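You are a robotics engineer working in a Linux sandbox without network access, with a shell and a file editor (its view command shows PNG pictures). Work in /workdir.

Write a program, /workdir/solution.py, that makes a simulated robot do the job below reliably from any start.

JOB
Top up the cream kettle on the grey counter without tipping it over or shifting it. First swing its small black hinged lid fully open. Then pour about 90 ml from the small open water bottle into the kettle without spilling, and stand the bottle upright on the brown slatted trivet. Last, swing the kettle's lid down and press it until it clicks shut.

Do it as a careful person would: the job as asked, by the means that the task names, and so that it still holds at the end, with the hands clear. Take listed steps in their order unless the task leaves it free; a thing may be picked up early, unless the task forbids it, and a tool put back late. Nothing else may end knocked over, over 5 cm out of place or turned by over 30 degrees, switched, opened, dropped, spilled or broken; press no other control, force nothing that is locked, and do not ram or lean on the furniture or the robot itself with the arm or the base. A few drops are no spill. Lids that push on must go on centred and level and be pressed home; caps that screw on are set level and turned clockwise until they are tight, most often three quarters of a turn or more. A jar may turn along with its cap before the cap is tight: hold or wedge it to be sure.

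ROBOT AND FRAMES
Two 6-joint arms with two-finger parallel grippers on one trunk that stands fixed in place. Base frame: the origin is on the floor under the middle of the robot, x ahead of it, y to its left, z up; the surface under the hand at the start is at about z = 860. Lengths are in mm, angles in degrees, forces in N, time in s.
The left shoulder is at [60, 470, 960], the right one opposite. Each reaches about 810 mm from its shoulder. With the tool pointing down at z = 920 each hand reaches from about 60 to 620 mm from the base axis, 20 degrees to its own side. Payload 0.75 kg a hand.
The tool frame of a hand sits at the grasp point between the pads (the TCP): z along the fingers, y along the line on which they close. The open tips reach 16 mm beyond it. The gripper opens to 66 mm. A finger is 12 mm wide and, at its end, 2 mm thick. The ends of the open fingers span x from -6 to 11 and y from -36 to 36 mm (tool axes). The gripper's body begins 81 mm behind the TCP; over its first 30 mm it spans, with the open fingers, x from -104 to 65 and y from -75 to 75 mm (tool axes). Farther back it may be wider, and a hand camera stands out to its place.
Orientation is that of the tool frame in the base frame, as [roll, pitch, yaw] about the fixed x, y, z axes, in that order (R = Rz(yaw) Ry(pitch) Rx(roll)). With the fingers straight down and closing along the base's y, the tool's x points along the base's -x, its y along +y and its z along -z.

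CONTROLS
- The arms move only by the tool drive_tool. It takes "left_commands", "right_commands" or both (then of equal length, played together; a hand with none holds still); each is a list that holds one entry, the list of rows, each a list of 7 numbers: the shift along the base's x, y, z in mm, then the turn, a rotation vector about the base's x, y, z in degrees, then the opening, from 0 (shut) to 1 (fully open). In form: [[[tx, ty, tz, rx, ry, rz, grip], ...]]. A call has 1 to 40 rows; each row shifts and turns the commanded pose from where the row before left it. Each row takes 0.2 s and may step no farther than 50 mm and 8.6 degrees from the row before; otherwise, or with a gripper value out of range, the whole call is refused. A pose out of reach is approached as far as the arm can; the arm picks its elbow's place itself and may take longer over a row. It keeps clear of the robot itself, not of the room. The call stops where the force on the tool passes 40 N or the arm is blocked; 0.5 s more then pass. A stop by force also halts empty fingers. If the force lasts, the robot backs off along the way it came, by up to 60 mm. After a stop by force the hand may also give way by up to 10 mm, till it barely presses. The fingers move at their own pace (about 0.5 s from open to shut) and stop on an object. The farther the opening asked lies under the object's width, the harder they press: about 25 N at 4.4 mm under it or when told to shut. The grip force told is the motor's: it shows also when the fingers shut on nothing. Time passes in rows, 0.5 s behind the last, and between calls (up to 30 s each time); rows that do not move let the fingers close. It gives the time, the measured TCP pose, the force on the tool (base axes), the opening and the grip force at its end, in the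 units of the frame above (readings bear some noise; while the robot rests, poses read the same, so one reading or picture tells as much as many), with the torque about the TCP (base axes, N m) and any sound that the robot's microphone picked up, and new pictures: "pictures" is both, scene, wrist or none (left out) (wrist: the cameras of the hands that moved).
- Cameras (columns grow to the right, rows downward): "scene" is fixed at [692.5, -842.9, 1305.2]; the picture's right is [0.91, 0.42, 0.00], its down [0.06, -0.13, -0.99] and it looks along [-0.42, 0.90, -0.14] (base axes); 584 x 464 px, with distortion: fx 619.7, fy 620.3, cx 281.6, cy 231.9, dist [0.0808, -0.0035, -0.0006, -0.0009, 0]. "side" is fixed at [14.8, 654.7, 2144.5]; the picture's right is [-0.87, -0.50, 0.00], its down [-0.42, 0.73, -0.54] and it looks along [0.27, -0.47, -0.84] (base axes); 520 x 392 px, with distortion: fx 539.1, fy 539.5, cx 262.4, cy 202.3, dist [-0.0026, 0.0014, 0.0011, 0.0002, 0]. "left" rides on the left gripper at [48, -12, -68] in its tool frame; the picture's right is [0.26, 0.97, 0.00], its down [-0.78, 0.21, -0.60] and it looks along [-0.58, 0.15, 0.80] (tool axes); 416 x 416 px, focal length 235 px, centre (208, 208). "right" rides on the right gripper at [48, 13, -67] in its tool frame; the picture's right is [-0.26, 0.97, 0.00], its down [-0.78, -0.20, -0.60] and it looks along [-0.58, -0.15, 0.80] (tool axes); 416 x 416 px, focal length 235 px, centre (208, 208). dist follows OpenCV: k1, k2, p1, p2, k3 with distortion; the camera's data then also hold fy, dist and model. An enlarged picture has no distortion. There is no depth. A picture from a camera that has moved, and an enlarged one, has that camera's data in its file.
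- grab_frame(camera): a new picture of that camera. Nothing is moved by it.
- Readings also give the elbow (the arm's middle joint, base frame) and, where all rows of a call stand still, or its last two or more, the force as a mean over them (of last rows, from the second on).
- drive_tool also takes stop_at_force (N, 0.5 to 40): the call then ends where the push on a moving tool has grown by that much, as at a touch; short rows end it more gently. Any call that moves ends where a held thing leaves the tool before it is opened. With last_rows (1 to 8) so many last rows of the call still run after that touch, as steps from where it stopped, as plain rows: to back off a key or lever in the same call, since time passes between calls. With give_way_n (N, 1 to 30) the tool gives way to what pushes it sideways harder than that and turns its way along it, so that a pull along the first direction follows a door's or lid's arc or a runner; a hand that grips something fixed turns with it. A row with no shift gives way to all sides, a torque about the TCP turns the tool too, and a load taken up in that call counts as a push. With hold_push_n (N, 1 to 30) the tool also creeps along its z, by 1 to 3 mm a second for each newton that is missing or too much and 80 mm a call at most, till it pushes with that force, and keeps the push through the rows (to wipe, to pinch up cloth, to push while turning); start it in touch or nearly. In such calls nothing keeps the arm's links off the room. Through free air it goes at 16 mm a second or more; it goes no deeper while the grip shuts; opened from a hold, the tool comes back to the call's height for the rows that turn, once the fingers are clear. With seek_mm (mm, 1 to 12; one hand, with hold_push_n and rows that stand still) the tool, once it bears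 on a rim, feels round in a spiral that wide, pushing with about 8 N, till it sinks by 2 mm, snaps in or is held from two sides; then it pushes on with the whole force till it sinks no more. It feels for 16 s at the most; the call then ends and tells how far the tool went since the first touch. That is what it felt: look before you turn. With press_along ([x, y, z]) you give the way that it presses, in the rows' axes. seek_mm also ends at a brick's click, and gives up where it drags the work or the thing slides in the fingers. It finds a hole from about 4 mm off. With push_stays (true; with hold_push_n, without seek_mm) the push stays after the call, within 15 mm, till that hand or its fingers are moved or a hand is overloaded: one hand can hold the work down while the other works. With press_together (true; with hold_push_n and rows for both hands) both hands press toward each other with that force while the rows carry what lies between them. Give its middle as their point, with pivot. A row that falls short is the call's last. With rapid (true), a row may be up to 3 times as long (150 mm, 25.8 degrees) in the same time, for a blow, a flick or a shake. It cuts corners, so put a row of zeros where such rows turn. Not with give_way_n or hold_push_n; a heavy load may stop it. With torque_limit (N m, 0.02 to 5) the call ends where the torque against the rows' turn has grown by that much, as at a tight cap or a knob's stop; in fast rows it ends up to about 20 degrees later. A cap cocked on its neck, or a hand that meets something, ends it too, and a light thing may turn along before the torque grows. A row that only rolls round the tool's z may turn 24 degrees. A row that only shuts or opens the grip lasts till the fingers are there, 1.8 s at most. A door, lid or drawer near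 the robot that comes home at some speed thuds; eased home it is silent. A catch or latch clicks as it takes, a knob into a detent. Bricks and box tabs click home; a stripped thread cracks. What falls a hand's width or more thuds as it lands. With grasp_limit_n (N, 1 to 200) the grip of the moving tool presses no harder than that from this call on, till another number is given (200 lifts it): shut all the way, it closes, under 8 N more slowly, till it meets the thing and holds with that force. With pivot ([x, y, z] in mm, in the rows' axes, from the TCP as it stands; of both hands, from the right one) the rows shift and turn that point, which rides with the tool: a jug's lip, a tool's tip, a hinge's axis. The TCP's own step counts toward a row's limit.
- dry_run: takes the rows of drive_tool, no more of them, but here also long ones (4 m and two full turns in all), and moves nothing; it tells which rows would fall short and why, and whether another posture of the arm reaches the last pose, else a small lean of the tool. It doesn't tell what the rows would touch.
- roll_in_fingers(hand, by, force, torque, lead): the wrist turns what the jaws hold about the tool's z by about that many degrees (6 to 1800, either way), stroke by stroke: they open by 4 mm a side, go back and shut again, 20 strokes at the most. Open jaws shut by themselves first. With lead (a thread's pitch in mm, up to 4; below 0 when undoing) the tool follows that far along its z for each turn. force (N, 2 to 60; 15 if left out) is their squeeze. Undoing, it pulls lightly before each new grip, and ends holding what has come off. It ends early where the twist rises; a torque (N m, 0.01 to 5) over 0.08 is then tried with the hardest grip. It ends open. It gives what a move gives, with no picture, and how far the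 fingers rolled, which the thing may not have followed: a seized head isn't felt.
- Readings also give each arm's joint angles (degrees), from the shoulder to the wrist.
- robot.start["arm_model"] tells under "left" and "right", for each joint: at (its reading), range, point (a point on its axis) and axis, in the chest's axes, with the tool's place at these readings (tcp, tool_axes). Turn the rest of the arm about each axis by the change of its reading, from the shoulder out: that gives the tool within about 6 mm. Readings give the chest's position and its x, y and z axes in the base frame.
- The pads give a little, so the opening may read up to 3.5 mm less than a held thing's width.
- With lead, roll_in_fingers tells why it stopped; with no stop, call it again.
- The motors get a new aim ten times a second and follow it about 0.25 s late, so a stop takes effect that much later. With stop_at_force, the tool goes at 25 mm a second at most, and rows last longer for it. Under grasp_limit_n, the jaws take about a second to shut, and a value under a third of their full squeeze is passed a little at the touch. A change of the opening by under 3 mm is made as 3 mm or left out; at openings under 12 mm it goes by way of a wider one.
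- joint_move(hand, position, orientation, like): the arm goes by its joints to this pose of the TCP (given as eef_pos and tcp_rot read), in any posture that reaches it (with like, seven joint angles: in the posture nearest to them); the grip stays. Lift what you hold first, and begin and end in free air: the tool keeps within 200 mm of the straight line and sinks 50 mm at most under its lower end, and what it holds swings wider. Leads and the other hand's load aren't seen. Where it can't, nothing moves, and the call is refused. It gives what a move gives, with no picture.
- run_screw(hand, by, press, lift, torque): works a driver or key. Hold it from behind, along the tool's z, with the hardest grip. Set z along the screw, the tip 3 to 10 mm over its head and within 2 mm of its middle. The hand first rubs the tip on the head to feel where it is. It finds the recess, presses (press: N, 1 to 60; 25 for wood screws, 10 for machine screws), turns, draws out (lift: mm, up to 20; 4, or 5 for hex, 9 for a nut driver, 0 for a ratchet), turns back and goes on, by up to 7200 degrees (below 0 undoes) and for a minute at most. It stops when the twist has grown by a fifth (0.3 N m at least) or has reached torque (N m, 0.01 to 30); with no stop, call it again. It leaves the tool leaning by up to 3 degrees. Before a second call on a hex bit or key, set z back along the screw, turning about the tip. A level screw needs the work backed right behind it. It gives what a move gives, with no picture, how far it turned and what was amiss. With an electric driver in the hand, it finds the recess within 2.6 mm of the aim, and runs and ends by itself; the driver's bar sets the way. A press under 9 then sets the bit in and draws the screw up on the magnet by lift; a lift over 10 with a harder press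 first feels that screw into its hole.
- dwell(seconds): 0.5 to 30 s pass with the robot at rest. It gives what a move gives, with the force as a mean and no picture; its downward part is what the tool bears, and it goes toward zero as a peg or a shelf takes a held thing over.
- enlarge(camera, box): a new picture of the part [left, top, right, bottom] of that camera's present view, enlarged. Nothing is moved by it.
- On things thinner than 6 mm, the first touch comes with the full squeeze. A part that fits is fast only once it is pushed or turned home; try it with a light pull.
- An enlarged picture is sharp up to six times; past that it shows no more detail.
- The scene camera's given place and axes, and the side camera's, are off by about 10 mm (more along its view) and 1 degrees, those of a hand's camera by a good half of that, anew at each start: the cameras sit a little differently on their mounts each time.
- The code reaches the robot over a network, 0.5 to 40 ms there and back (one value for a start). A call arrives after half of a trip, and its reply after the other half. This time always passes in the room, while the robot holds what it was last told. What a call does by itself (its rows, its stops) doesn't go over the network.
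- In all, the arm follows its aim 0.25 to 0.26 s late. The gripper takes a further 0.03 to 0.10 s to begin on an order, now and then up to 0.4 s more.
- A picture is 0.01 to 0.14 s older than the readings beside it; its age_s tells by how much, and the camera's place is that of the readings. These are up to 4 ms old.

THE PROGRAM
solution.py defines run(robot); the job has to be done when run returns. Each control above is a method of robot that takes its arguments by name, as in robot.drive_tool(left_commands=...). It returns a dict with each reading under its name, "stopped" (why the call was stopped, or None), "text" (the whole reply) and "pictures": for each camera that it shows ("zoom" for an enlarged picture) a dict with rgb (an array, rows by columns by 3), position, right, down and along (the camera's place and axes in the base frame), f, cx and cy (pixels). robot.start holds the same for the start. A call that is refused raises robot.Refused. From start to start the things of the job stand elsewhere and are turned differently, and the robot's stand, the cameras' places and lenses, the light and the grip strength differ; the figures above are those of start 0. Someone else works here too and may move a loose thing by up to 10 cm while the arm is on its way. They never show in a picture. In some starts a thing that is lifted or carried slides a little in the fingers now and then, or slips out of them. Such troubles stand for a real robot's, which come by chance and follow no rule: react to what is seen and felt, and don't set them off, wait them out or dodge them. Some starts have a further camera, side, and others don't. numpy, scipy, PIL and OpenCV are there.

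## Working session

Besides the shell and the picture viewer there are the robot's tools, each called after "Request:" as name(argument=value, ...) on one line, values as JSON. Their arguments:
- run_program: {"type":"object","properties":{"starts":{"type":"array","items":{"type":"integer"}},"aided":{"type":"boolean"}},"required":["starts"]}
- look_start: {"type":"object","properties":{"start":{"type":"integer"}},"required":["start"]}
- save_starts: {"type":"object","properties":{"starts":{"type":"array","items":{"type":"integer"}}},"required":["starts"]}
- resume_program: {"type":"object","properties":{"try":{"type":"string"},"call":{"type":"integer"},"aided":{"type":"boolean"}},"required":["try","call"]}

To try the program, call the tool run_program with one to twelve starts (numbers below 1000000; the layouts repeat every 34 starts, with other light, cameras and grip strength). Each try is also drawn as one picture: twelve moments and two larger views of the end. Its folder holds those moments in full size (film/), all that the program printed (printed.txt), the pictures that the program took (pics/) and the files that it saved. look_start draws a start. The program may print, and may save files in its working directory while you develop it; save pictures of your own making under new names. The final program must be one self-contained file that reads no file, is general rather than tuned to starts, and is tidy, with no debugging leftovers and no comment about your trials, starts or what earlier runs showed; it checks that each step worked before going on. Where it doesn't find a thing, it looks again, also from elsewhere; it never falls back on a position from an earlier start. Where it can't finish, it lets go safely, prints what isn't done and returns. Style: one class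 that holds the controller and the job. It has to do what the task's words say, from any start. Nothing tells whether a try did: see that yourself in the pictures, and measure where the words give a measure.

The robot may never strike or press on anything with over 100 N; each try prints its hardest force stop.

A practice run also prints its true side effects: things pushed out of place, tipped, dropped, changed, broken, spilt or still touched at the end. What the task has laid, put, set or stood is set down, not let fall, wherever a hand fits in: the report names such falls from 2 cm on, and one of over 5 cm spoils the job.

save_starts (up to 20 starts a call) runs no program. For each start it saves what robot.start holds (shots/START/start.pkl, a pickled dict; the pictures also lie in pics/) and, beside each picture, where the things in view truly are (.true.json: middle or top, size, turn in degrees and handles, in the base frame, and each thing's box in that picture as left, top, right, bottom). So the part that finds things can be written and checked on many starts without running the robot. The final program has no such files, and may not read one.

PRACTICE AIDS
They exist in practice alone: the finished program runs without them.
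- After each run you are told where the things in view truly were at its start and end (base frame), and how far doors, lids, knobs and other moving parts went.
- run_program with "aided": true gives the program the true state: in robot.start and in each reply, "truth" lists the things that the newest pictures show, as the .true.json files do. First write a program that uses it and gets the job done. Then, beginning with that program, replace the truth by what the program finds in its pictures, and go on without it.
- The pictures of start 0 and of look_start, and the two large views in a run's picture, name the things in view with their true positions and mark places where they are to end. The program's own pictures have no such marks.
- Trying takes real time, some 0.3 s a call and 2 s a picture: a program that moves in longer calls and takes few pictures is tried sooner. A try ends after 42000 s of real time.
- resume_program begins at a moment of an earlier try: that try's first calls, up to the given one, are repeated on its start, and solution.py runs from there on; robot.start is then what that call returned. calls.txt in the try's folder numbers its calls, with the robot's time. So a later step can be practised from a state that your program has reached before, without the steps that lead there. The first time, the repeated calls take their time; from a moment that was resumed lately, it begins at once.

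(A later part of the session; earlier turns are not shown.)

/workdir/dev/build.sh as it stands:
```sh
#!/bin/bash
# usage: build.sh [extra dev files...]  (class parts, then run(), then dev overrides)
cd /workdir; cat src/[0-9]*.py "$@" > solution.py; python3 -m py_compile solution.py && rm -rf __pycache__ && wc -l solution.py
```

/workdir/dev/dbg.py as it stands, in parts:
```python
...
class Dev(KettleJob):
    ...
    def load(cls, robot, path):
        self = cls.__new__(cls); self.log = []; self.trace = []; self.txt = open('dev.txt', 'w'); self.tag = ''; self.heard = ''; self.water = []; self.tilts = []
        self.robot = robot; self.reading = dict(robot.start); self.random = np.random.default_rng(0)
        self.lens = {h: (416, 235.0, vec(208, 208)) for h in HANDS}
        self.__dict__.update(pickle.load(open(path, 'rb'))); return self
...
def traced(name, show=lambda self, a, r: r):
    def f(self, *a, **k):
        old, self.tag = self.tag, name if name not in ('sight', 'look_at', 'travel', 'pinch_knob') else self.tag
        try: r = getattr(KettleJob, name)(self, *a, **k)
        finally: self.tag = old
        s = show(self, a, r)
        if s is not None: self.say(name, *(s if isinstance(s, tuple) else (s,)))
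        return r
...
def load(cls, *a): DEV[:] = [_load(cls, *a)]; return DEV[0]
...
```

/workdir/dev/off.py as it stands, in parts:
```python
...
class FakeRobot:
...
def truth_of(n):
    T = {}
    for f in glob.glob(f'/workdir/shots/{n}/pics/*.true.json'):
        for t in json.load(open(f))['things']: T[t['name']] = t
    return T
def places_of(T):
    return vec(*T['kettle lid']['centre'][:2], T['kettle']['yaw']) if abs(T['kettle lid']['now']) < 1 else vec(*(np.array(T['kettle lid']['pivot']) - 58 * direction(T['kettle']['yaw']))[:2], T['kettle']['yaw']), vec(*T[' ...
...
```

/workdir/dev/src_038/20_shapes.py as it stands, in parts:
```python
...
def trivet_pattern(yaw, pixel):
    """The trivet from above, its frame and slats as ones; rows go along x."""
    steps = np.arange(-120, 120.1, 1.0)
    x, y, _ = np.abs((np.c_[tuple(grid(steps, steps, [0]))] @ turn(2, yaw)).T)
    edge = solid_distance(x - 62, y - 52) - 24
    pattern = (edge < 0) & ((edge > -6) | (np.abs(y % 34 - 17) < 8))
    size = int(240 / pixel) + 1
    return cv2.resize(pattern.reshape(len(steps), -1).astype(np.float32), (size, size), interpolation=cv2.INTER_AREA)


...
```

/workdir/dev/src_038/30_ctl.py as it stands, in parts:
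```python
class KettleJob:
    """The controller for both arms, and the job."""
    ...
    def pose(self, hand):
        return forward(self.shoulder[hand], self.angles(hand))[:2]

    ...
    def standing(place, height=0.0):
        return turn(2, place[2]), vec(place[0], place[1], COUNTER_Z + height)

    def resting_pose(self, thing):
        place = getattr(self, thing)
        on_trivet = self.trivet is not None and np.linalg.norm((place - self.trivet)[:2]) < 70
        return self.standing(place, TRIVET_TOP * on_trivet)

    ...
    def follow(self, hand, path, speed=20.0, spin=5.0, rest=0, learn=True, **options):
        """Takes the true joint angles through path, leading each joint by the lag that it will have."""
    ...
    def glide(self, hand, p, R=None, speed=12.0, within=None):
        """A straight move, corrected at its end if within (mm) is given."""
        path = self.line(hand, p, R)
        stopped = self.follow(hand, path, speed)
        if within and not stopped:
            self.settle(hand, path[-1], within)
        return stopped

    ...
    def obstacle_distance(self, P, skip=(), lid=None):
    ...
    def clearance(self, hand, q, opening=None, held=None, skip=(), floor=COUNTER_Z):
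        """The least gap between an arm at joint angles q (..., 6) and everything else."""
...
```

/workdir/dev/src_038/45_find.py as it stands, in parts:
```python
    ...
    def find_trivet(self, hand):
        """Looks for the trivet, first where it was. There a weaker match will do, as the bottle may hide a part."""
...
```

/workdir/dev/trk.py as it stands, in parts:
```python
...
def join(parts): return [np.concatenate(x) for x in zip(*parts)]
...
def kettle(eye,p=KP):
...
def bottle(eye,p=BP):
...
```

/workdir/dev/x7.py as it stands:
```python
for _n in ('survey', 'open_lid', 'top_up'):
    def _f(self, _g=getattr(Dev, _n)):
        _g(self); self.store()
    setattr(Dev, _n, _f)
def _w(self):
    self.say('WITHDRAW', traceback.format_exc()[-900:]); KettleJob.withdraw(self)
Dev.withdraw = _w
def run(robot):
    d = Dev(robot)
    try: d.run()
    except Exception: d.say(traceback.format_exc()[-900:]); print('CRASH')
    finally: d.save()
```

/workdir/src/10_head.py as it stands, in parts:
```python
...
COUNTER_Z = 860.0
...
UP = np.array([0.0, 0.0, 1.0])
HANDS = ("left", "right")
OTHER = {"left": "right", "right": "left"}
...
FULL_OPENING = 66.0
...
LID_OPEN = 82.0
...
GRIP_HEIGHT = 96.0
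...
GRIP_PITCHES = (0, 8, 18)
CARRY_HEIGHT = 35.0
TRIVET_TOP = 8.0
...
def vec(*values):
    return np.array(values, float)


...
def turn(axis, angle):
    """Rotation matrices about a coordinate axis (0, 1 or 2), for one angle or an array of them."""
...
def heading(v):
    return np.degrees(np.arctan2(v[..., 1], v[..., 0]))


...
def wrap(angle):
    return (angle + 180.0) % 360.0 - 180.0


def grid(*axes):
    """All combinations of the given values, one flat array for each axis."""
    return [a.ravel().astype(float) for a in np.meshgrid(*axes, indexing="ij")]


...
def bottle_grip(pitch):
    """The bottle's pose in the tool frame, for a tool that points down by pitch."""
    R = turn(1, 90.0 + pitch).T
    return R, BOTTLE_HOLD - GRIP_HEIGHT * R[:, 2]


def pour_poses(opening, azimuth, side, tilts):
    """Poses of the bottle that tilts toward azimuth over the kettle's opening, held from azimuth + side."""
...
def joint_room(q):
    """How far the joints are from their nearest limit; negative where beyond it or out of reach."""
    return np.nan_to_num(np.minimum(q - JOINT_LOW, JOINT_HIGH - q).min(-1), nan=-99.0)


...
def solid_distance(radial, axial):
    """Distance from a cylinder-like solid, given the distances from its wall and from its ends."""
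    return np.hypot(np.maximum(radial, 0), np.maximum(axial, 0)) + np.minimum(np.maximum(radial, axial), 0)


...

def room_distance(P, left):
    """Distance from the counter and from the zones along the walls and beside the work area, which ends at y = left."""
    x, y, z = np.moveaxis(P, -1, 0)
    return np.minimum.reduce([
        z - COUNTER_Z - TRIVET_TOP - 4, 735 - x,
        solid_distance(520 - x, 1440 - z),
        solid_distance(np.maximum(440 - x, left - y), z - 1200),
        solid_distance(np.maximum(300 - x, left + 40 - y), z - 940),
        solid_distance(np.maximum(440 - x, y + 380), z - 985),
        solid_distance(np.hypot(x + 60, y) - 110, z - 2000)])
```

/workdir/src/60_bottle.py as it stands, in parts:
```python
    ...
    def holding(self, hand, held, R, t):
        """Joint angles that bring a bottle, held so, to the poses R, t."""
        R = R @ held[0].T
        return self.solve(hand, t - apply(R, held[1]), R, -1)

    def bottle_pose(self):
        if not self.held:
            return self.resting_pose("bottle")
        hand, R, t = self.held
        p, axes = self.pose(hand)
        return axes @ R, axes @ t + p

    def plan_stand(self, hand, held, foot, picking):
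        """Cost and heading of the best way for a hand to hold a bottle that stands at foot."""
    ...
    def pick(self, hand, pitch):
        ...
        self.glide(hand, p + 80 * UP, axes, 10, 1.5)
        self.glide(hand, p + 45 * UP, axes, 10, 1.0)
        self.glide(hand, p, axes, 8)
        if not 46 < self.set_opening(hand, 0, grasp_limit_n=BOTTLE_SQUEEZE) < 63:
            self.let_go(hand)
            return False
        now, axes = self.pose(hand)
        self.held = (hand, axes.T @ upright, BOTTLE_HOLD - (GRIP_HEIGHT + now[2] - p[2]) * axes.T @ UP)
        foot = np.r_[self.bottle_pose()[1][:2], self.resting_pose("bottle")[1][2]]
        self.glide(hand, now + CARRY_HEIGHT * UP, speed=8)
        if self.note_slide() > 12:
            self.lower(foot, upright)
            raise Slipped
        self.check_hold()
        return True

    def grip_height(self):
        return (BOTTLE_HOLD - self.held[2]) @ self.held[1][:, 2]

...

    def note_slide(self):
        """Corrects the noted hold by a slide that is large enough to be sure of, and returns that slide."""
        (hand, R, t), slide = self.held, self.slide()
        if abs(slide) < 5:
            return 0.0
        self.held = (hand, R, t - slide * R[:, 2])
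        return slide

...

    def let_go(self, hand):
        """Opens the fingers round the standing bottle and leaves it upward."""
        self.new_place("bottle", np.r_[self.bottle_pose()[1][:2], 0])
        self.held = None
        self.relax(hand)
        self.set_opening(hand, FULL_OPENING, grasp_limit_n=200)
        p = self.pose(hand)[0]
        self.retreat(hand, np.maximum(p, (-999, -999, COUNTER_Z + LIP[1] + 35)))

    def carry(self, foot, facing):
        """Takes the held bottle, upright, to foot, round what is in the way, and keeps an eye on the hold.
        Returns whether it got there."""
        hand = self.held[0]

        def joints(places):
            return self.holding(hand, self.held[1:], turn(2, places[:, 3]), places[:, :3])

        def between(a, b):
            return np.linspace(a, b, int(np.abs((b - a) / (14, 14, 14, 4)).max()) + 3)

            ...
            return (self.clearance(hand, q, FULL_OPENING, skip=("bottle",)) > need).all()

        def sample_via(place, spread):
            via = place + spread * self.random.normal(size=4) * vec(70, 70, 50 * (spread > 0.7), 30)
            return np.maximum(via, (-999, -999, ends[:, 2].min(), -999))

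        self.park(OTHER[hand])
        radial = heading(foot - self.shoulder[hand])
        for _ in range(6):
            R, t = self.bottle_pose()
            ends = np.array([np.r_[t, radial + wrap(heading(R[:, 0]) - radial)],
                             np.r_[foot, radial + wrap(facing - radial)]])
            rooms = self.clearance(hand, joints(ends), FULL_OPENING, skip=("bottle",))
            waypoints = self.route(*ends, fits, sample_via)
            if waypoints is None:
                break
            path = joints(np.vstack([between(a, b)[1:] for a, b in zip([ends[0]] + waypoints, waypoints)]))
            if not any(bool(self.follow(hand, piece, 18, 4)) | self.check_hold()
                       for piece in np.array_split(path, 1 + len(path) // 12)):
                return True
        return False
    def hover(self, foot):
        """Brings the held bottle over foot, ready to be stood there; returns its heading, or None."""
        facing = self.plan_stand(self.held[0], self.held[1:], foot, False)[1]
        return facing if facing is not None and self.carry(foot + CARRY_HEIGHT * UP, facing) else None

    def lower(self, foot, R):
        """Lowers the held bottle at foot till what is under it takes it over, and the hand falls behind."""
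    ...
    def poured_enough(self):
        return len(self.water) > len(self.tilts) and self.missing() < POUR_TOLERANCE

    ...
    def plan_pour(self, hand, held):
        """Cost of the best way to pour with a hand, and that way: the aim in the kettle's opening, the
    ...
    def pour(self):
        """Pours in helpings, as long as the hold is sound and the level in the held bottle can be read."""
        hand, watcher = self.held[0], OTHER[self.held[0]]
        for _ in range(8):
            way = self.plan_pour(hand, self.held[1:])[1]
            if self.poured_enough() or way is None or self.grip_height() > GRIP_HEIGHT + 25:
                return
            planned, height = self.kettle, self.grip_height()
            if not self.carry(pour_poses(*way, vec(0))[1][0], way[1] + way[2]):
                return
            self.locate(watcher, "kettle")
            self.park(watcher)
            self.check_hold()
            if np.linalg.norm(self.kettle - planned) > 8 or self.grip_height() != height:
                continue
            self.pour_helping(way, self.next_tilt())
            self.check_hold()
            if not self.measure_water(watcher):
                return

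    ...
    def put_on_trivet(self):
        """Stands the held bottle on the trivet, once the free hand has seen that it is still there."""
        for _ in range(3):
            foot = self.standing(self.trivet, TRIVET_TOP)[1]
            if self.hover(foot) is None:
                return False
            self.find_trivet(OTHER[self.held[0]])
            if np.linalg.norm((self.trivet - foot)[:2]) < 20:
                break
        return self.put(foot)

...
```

Request:
run_program(starts=[86,228], aided=true)

```text
start 86: the program ran to its end; ended at 505 s after 371 calls; force stops 0; side effects: none; picture: runs/039_start86/film.png
truly, at the start (base frame, mm): kettle lid middle [562.0, -55.0, 1059.0], turned to -0.0 degrees (shut 0.0, open 82.0); small water bottle middle [421.0, 60.0, 964.0], turned 141.0 degrees; kettle middle [563.0, -27.0, 958.0], turned 90.0 degrees; metal trivet middle [405.0, 265.0, 864.0], turned -33.0 degrees; paper cup middle [410.0, 550.0, 890.0], turned 0.0 degrees; plastic beaker middle [550.0, 685.0, 1145.0], turned 5.0 degrees; tall water bottle middle [550.0, 685.0, 1006.0], turned -10.0 degrees; washing machine start button middle [309.0, 467.0, 760.0], slid to -0.0 (shut 0.0, open 2.0); washing machine power button middle [309.0, 572.0, 760.0], slid to -0.0 (shut 0.0, open 2.0); coffee cup middle [576.0, -610.0, 888.0], turned -110.0 degrees; left hot plate heat dial middle [653.0, -435.0, 903.0], turned to 210.0 degrees (shut 210.0, open 0.0); coffee pot middle [539.0, -772.0, 918.0], turned -110.0 degrees
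truly, at the end (base frame, mm): kettle lid middle [559.0, -59.0, 1059.0], turned to -0.0 degrees (shut 0.0, open 82.0); small water bottle middle [403.0, 271.0, 972.0], turned 165.0 degrees; kettle middle [560.0, -31.0, 958.0], turned 88.0 degrees; metal trivet middle [405.0, 265.0, 864.0], turned -33.0 degrees; paper cup middle [410.0, 550.0, 890.0], turned 0.0 degrees; plastic beaker middle [550.0, 685.0, 1145.0], turned 5.0 degrees; tall water bottle middle [550.0, 685.0, 1006.0], turned -10.0 degrees; coffee cup middle [576.0, -610.0, 888.0], turned -110.0 degrees; left hot plate heat dial middle [653.0, -435.0, 903.0], turned to 210.0 degrees (shut 210.0, open 0.0)
truly, parts that move: kettle lid turns from 0 (shut) to 82 (open) degrees: -0 at the start, -0 to 82 on the way, -0 at the end; washing machine start button slides from 0 (shut) to 2 (open) mm: -0 at the start, -0 to -0 on the way, -0 at the end; washing machine power button slides from 0 (shut) to 2 (open) mm: -0 at the start, -0 to -0 on the way, -0 at the end; left hot plate heat dial turns from 210 (shut) to 0 (open) degrees: 210 at the start, 210 to 210 on the way, 210 at the end; kettle switch turns from 0 (shut) to 14 (open) degrees: -0 at the start, -0 to -0 on the way, 0 at the end; near wall cupboard door turns from 0 (shut) to 100 (open) degrees: 0 at the start, 0 to 0 on the way, 0 at the end; right hot plate heat dial turns from 210 (shut) to 0 (open) degrees: 210 at the start, 210 to 210 on the way, 210 at the end; washing machine program dial turns from 0 (shut) to 315 (open) degrees: -0 at the start, -0 to -0 on the way, -0 at the end
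Done: about 87 ml poured, bottle on the trivet, lid shut.

start 228: the program ran to its end; ended at 399 s after 307 calls; force stops 0; side effects: none; picture: runs/039_start228/film.png
truly, at the start (base frame, mm): kettle lid middle [414.0, -56.0, 1059.0], turned to -0.0 degrees (shut 0.0, open 82.0); small water bottle middle [533.0, 347.0, 964.0], turned 150.0 degrees; kettle middle [419.0, -84.0, 958.0], turned -79.0 degrees; metal trivet middle [322.0, 457.0, 864.0], turned -73.0 degrees; paper cup middle [410.0, 700.0, 890.0], turned 0.0 degrees; coffee pot middle [539.0, -622.0, 918.0], turned -110.0 degrees; coffee cup middle [576.0, -460.0, 888.0], turned -110.0 degrees; wide glazed door handle middle [445.0, -818.0, 994.0], turned to -0.0 degrees (shut 0.0, open 35.0); bottle cap middle [600.0, 430.0, 867.0], turned 0.0 degrees; washing machine start button middle [309.0, 617.0, 760.0], slid to -0.0 (shut 0.0, open 2.0); right hot plate heat dial middle [653.0, -515.0, 903.0], turned to 210.0 degrees (shut 210.0, open 0.0); bottle cap middle [550.0, 835.0, 1159.0], turned -10.0 degrees; plastic beaker middle [550.0, 835.0, 1145.0], turned 5.0 degrees; kettle switch middle [329.0, -126.0, 882.0], turned to -0.0 degrees (shut 0.0, open 14.0)
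truly, at the end (base frame, mm): kettle lid middle [413.0, -57.0, 1059.0], turned to -0.0 degrees (shut 0.0, open 82.0); small water bottle middle [323.0, 431.0, 972.0], turned -169.0 degrees; kettle middle [418.0, -84.0, 958.0], turned -79.0 degrees; metal trivet middle [322.0, 457.0, 864.0], turned -73.0 degrees; paper cup middle [410.0, 700.0, 890.0], turned 0.0 degrees; coffee pot middle [539.0, -622.0, 918.0], turned -110.0 degrees; coffee cup middle [576.0, -460.0, 888.0], turned -110.0 degrees; wide glazed door handle middle [445.0, -818.0, 994.0], turned to -0.0 degrees (shut 0.0, open 35.0); bottle cap middle [600.0, 430.0, 867.0], turned 0.0 degrees; right hot plate heat dial middle [653.0, -515.0, 903.0], turned to 210.0 degrees (shut 210.0, open 0.0); bottle cap middle [550.0, 835.0, 1159.0], turned -10.0 degrees; plastic beaker middle [550.0, 835.0, 1145.0], turned 5.0 degrees; kettle switch middle [327.0, -126.0, 882.0], turned to 0.0 degrees (shut 0.0, open 14.0)
truly, parts that move: kettle lid turns from 0 (shut) to 82 (open) degrees: -0 at the start, -0 to 82 on the way, -0 at the end; wide glazed door handle turns from 0 (shut) to 35 (open) degrees: -0 at the start, -0 to -0 on the way, -0 at the end; washing machine start button slides from 0 (shut) to 2 (open) mm: -0 at the start, -0 to -0 on the way, -0 at the end; right hot plate heat dial turns from 210 (shut) to 0 (open) degrees: 210 at the start, 210 to 210 on the way, 210 at the end; kettle switch turns from 0 (shut) to 14 (open) degrees: -0 at the start, -0 to -0 on the way, 0 at the end; left hot plate heat dial turns from 210 (shut) to 0 (open) degrees: 210 at the start, 210 to 210 on the way, 210 at the end; near wall cupboard door turns from 0 (shut) to 100 (open) degrees: 0 at the start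, 0 to 0 on the way, 0 at the end; counter top drawer slides from 0 (shut) to 384 (open) mm: 0 at the start, 0 to 0 on the way, 0 at the end
Done: about 93 ml poured, bottle on the trivet, lid shut.
```

```bash
cd /workdir; for s in 86 228; do echo == $s; grep "STOP\|NONE\|FAILED\|WITHDRAW\|POURED\|SLID\|pour_helping\|plan_leg\|measure_water\|lower\|pick\|slide view\| put\|search_trivet" runs/039_start$s/dev.txt | cut -c1-150; done
```

```text
== 86
[47 70 2m] search_trivet 0.76 [ -5.  -3. 181.]
[94 123 4m] sight FAILED
[130 173 5m] measure_water True [142.4] 
[130 173 5m] plan_leg 0 1 None
[155 201 6m] pick True ('left', 0) F [0.6, 1.0, -12.8] T [-0.22, -0.32, -0.06] op 53.6 gf 17.5
[156 203 7m] STOP drive_tool stopped in row 6 (left hand): the held thing left the tool; the commanded pose is now the 
[156 203 7m] note_slide SLID 76.85 F [4.5, -5.1, 2.4] T [0.15, -0.06, -0.08] op 35.7 gf 19.0
[157 208 7m] check_hold SLID to 170.36 true-est [-7.1  4.2 -6.4] tilt 1/2
[167 227 8m] STOP drive_tool stopped in row 8 (left hand): the held thing left the tool; the commanded pose is now the 
[167 227 8m] note_slide SLID 19.64 F [1.4, -1.5, 0.5] T [0.08, 0.07, 0.01] op 20.5 gf 19.3
[168 229 8m] STOP drive_tool stopped in row 5 (left hand): the held thing left the tool; the commanded pose is now the 
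[177 240 8m] search_trivet 0.84 [  1.   6. 181.]
[177 240 8m] plan_leg 0 1 None
[207 272 9m] pick True ('left', 0) F [0.1, 1.6, -12.1] T [-0.27, -0.3, -0.05] op 54.0 gf 17.4
[230 311 15m] pour_helping 92.91 92.91 az -80 side -100
[238 316 16m] measure_water True [142.4  82.3] true-est [-2.9 -2.4 -0.3] tilt 1/1
[258 352 21m] pour_helping 94.67 94.67 az -79 side -100
[267 360 22m] measure_water True [142.4  82.3  57.1] true-est [-2.   1.3 -3.6] tilt 1/0
[290 402 28m] pour_helping 94.37 94.37 az -79 side -100
[299 411 28m] measure_water True [142.4  82.3  57.1  55.2] true-est [-2.   1.2 -3.9] tilt 1/1
[307 423 29m]   slide view 0.71 6.93 at tilt 0
[307 423 29m] note_slide SLID 6.93 F [10.9, -8.4, -6.7] T [0.38, 0.21, -0.1] op 52.8 gf 17.8
[309 424 29m] check_hold SLID to 100.00 true-est [-3.3  0.7 -0.1] tilt 1/1
[313 429 29m] search_trivet 0.75 [ -5.  -3. 181.]
[327 445 30m] lower foot above -0.4 F [-8.6, 2.5, 14.4] T [0.27, 0.48, 0.02] op 52.8 gf 17.5
[330 451 31m] put [408.6 269.2   0. ]
[336 458 31m] search_trivet 0.66 [ -8.   6. 181.]
[337 459 31m] top_up POURED 87.16 [403.0, 271.0, 972.0] [405.0, 265.0, 864.0]
== 228
[43 61 2m] search_trivet 0.64 [ -3.   3. 181.]
[125 159 5m] measure_water True [132.3] 
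[125 159 5m] plan_leg 1 1 None
[142 179 5m] pick True ('left', 8) F [-1.6, -0.3, -13.8] T [0.04, -0.4, 0.08] op 53.9 gf 17.0
[166 219 18m] pour_helping 93.50 93.50 az -39 side 90
[182 237 19m] measure_water True [132.3  79.1] true-est [-0.  -2.  -0.4] tilt 1/1
[209 284 26m] pour_helping 96.23 96.23 az -40 side 90
[218 291 26m] measure_water True [132.3  79.1  39.8] true-est [-0. -2. -0.] tilt 1/1
[228 304 27m] search_trivet 0.55 [ -3. -15. 181.]
[230 306 27m] search_trivet 0.65 [ -3. -21. 181.]
[237 314 28m] search_trivet 0.52 [  0. -21. 181.]
[252 329 29m] lower foot above 0.9 F [0.4, -0.3, 21.2] T [-0.32, 0.46, -0.02] op 53.7 gf 16.9
[255 335 29m] put [323.4 433.9   0. ]
[263 344 29m] search_trivet 0.52 [ -3.   0. 181.]
[265 346 29m] search_trivet 0.47 [ -3.  -3. 181.]
[268 349 29m] search_trivet 0.41 [ -3.   0. 181.]
[270 351 29m] search_trivet 0.29 [-102. -450.  129.]
[273 354 30m] search_trivet 0.38 [ -3.   0. 181.]
[275 356 30m] search_trivet 0.39 [ -3.  -3. 181.]
[279 361 30m] search_trivet 0.24 [ -60. -537.  173.]
[281 364 30m] top_up POURED 92.54 [323.0, 431.0, 972.0] [322.0, 457.0, 864.0]
```

```bash
cd /workdir; python3 - <<'E'
exec(open('/workdir/dev/off.py').read())
tr=pickle.load(open('runs/039_start86/trace.pkl','rb'))
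for e in tr:
    if 151<=e['n']<=172: print(e['n'],e['t'],e['tag'],e['pose'][0].round(),'op',e['op'],'F',e['F'],bool(e['stopped']))
log=pickle.load(open('runs/039_start86/log.pkl','rb'))
for e in log:
    if 150<=e['n']<=178:
        T=e['T']['small water bottle']; print(e['n'],e['t'],e['tag'],e['view']['hand'],T['centre'],T['tilt'],e['op'])
E
sed -n '155,172p' runs/039_start86/calls.txt | tr '\n' ';'; sed -n '/^\[15[5-9] /,/^\[177 /p' runs/039_start86/dev.txt | cut -c1-130 | grep -v "STOP\|SLID"; ls runs/039_start86/film
```

```text
151 197.3 pick [426.  56. 958.] op 65.7 F [-0.1, -1.1, 7.0] False
152 198.8 pick [426.  57. 957.] op 53.6 F [0.0, -0.8, 7.3] False
153 201.2 pick [427.  56. 993.] op 53.6 F [0.6, 1.0, -12.8] False
156 203.3 carry [ 423.    4. 1037.] op 35.7 F [4.5, -5.1, 2.4] True
157 208.0 check_hold [ 422.    5. 1129.] op 33.4 F [1.2, -1.7, -11.2] False
158 210.5 carry [ 403.  -82. 1192.] op 33.4 F [-14.7, 13.5, -5.1] False
166 224.1 carry [ 417.  -16. 1139.] op 33.4 F [13.3, -11.8, -3.2] False
167 227.1 carry [ 425.   57. 1080.] op 20.5 F [1.4, -1.5, 0.5] True
169 230.1 let_go [ 425.   55. 1096.] op 0.0 F [-3.4, 3.9, -1.6] False
170 232.0 let_go [ 425.   55. 1096.] op 65.7 F [-0.3, 0.3, -0.7] False
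171 233.1 let_go [ 426.   53. 1110.] op 65.7 F [1.5, 0.0, -9.8] False
154 201.2 note_slide left [421.0, 60.0, 1001.0] 0 53.6
155 201.2 note_slide left [421.0, 60.0, 1001.0] 0 53.6
162 216.2 do_leg right [400.0, -71.0, 1117.0] 1 66.1
175 238.1 top_up left [410.0, 55.0, 964.0] 0 65.7
177 240.1 top_up left [410.0, 55.0, 964.0] 0 65.7
155 201.2 s grab_frame;156 203.3 s drive_tool;157 208.0 s drive_tool;158 210.5 s drive_tool;159 212.4 s joint_move;160 214.3 s joint_move;161 216.2 s joint_move;162 216.2 s grab_frame;163 218.2 s joint_move;164 220.0 s joint_move;165 221.9 s joint_move;166 224.1 s drive_tool;167 227.1 s drive_tool;168 229.3 s drive_tool;169 230.1 s drive_tool;170 232.0 s drive_tool;171 233.1 s drive_tool;172 234.8 s joint_move;[155 201 6m] pick True ('left', 0) F [0.6, 1.0, -12.8] T [-0.22, -0.32, -0.06] op 53.6 gf 17.5
[162 216 7m]  rec r k q0.87/116 mis 13 pre [-1. -1. -0.] ('err', array([ 3.2, -0.4,  2.3])) 
[175 238 8m]  rec l b q0.78/107 mis 1 pre [-18.  -1.  -1.] ('err', array([ 2.3, -0.9,  0. ])) 
[177 240 8m] search_trivet 0.84 [  1.   6. 181.]
00_0s.png
01_27s.png
02_53s.png
03_76s.png
04_98s.png
05_122s.png
06_167s.png
07_208s.png
08_259s.png
09_330s.png
10_412s.png
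11_505s.png
```

```bash
cd /workdir; python3 - <<'E'
def sub(p,a,b):
    s=open(p).read(); assert s.count(a)==1,(p,a,s.count(a)); open(p,'w').write(s.replace(a,b))
B='src/60_bottle.py'; H='src/10_head.py'
sub(B,'''        foot = np.r_[self.bottle_pose()[1][:2], self.resting_pose("bottle")[1][2]]
        self.glide(hand, now + CARRY_HEIGHT * UP, speed=8)
        if self.note_slide() > 12:
            self.lower(foot, upright)
            raise Slipped
''','''        self.glide(hand, now + CARRY_HEIGHT * UP, speed=8)
''')
s=open(B).read(); i=s.index("    def note_slide(self):"); j=s.index("    def let_go(self, hand):")
s=s[:i]+'''    def held_firmly(self):
        return self.grip_height() < GRIP_HEIGHT + 25

    def check_hold(self):
        """Looks whether the upright bottle has slid in the fingers, and if so raises it again. One that has
        slid as far as its shoulder may fall, so it is stood down as soon as there is room under it."""
        first = self.grip_height()
        for _ in range(3):
            (hand, R, t), slide = self.held, self.slide()
            slid = abs(slide) > 5
            self.held = (hand, R, t - slid * slide * R[:, 2])
            if not self.held_firmly():
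                if self.stand_down():
                    raise Slipped
                slide = np.clip(COUNTER_Z + CARRY_HEIGHT - self.bottle_pose()[1][2], 0, abs(slide))
            if not slid:
                break
            self.glide(hand, self.pose(hand)[0] + slide * UP, speed=8)
        return self.grip_height() != first

    def stand_down(self):
        """Lowers the held bottle where it is, if it can stand there and be taken again; returns whether it did."""
        hand, (R, t) = self.held[0], self.bottle_pose()
        beside = trivet_distance((t - self.standing(self.trivet)[1]) @ turn(2, self.trivet[2]))
        foot, R = np.r_[t[:2], COUNTER_Z + TRIVET_TOP * (beside < 0)], turn(2, heading(R[:, 0]))
        path = self.holding(hand, self.held[1:], R, np.linspace(t, np.minimum(t, foot + 20 * UP), 8))
        free = (abs(beside) > 38 and foot[0] > min(self.kettle[0], self.bottle[0], self.trivet[0]) - 20
                and self.obstacle_distance(foot + vec(20, 100)[:, None] * UP, ("room", "bottle")).min() > 50
                and joint_room(path).min() > -2 and self.clearance(hand, path, FULL_OPENING, skip=("load",)).min() > 8
                and any(self.plan_stand(other, bottle_grip(pitch), foot, True)[1] is not None
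                        for other, pitch in product(HANDS, GRIP_PITCHES)))
        if not (free or np.linalg.norm(foot[:2] - self.bottle[:2]) < 12):
            return False
        self.follow(hand, path, 12, learn=False)
        self.lower(foot, R)
        return True

'''+s[j:]
open(B,'w').write(s)
sub(B,'''    def carry(self, foot, facing):
        """Takes the held bottle, upright, to foot, round what is in the way, and keeps an eye on the hold.
        Returns whether it got there."""''','''    def carry(self, foot, facing, firmly=False):
        """Takes the held bottle, upright, to foot, round what is in the way, and keeps an eye on the hold.
        Returns whether it got there; with firmly, it gives up when the hold has become poor."""''')
sub(B,'''        for _ in range(6):
            R, t = self.bottle_pose()
''','''        for _ in range(6):
            if firmly and not self.held_firmly():
                break
            R, t = self.bottle_pose()
''')
sub(B,'''            if self.poured_enough() or way is None or self.grip_height() > GRIP_HEIGHT + 25:
                return
            planned, height = self.kettle, self.grip_height()
            if not self.carry(pour_poses(*way, vec(0))[1][0], way[1] + way[2]):
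''','''            if self.poured_enough() or way is None:
                return
            planned, height = self.kettle, self.grip_height()
            if not self.carry(pour_poses(*way, vec(0))[1][0], way[1] + way[2], firmly=True):
''')
sub(B,'''            foot = self.standing(self.trivet, TRIVET_TOP)[1]
            if self.hover(foot) is None:
                return False
            self.find_trivet(OTHER[self.held[0]])
            if np.linalg.norm((self.trivet - foot)[:2]) < 20:
                break
''','''            known, foot = self.trivet, self.standing(self.trivet, TRIVET_TOP)[1]
            if self.hover(foot) is None:
                return False
            self.find_trivet(OTHER[self.held[0]])
            if np.linalg.norm((self.trivet - known)[:2]) < 28:
                self.trivet = known
                break
''')
sub(H,'''def room_distance(P, left):''','''def trivet_distance(P):
    """Distance of points in the trivet's frame from its outline, as seen from above."""
    return solid_distance(np.abs(P[..., 0]) - 62, np.abs(P[..., 1]) - 52) - 24


def room_distance(P, left):''')
sub('src/20_shapes.py','''    x, y, _ = np.abs((np.c_[tuple(grid(steps, steps, [0]))] @ turn(2, yaw)).T)
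    edge = solid_distance(x - 62, y - 52) - 24
    pattern = (edge < 0) & ((edge > -6) | (np.abs(y % 34 - 17) < 8))
''','''    P = np.stack(grid(steps, steps, [0]), -1) @ turn(2, yaw)
    edge = trivet_distance(P)
    pattern = (edge < 0) & ((edge > -6) | (np.abs(P[:, 1] % 34 - 17) < 8))
''')
E
sed -i "/traced('note_slide'/d" dev/dbg.py; cat >> dev/dbg.py <<'E'
traced('stand_down', lambda s, a, r: (r, 'grip %.0f' % s.grip_height(), s.bottle_pose()[1]))
E
cat > /tmp/sd.py <<'E'
# where along the straight way from the bottle's place to the pour may it be stood down?
exec(open('/workdir/dev/off.py').read())
ns={}; exec(''.join(open(f).read() for f in sorted(glob.glob('/workdir/dev/src_038/[0-9]*.py'))),ns)
print('pattern same', all(np.array_equal(ns['trivet_pattern'](y,3.0),trivet_pattern(y,3.0)) for y in (0,4,36,112)), max(np.abs(ns['trivet_pattern'](y,3.0)-trivet_pattern(y,3.0)).sum() for y in (0,4,36,112)))
for n in range(34):
    J = KettleJob(FakeRobot(n)); J.kettle, J.bottle, J.trivet = places_of(truth_of(n)); J.lid=LID_OPEN
    best=min(((J.plan_pour(h,bottle_grip(p))[0]+J.plan_stand(h,bottle_grip(p),J.resting_pose('bottle')[1],True)[0],h,p) for h in HANDS for p in GRIP_PITCHES))
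    if best[0]==math.inf: print(n,'two legs'); continue
    _,h,p=best; held=bottle_grip(p); way=J.plan_pour(h,held)[1]; f0=J.resting_pose('bottle')[1]; a0=J.plan_stand(h,held,f0,True)[1]
    f1=pour_poses(*way,vec(0))[1][0]; a1=a0+wrap(way[1]+way[2]-a0); out=''
    J.follow=lambda *a,**k:None; J.lower=lambda *a:None
    for s in np.linspace(0,1,11):
        q=J.holding(h,held,turn(2,a0+s*(a1-a0)),f0+35*UP+s*(f1-f0-35*UP))
        if not np.isfinite(q).all(): out+='?'; continue
        J.angles=lambda hand,q=q,h=h,f=KettleJob.angles: q if hand==h else f(J,hand)
        drop=min(70,35+s*(f1[2]-f0[2]-35)); J.held=(h,held[0],held[1]-drop*held[0][:,2])
        out+='#' if J.stand_down() else '.'
        J.held=None
    print(n,h[0],out,flush=True)
E
timeout 560 python3 /tmp/sd.py | paste - - - | column -t -s$'\t'
```

```text
bash: column: command not found
```

```bash
cd /workdir; timeout 560 python3 /tmp/sd.py 2>&1 | paste - - - - 
```

```text
pattern same True 0.0	0 l #####......	1 r ###########	2 two legs
3 r ###########	4 r #..........	5 r ###########	6 r ###########
7 l ###........	8 l ####.....##	9 r ####..####.	10 l ##.......##
11 r ###########	12 l ###########	13 l ###########	14 l ###########
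15 l ###########	16 l ###########	17 l ####.......	18 r ###########
19 l ###########	20 r #########..	21 r ###########	22 l ###########
23 l ###########	24 l ###########	25 r ###########	26 l ###########
27 two legs	28 l ###########	29 r #####....##	30 r ##########.
31 l ###########	32 l #######..#.	33 l ######....#	
```

```bash
cd /workdir; python3 - <<'E'
def sub(p,a,b):
    s=open(p).read(); assert s.count(a)==1,(p,a,s.count(a)); open(p,'w').write(s.replace(a,b))
B='src/60_bottle.py'
sub(B,"and joint_room(path).min() > -2 and self.clearance(hand, path","and self.clearance(hand, path")
sub(B,"if not (free or np.linalg.norm(foot[:2] - self.bottle[:2]) < 12):","if joint_room(path).min() < -2 or not (free or np.linalg.norm(foot[:2] - self.bottle[:2]) < 12):")
E
dev/build.sh dev/dbg.py dev/x7.py; cat > dev/sum.sh <<'E'
#!/bin/bash
# short digest of a run's dev logs
for d in /workdir/runs/$1_start*; do f=$d/dev.txt
echo "== ${d##*_} lids $(grep -c 'measure_lid' $f) legs $(grep -c plan_leg $f) helpings $(grep -c pour_helping $f) $(grep POURED $f | cut -d']' -f2- | cut -c9-) $(grep measure_lid $f | tail -1 | cut -d' ' -f5-)"
grep "STOP\|NONE\|FAILED\|WITHDRAW\|SLID\|stand_down\|Traceback" $f | cut -c1-130
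grep MOVED $f | tail -n +2 | cut -c1-130; done
E
chmod +x dev/sum.sh
```

```text
2177 solution.py
```

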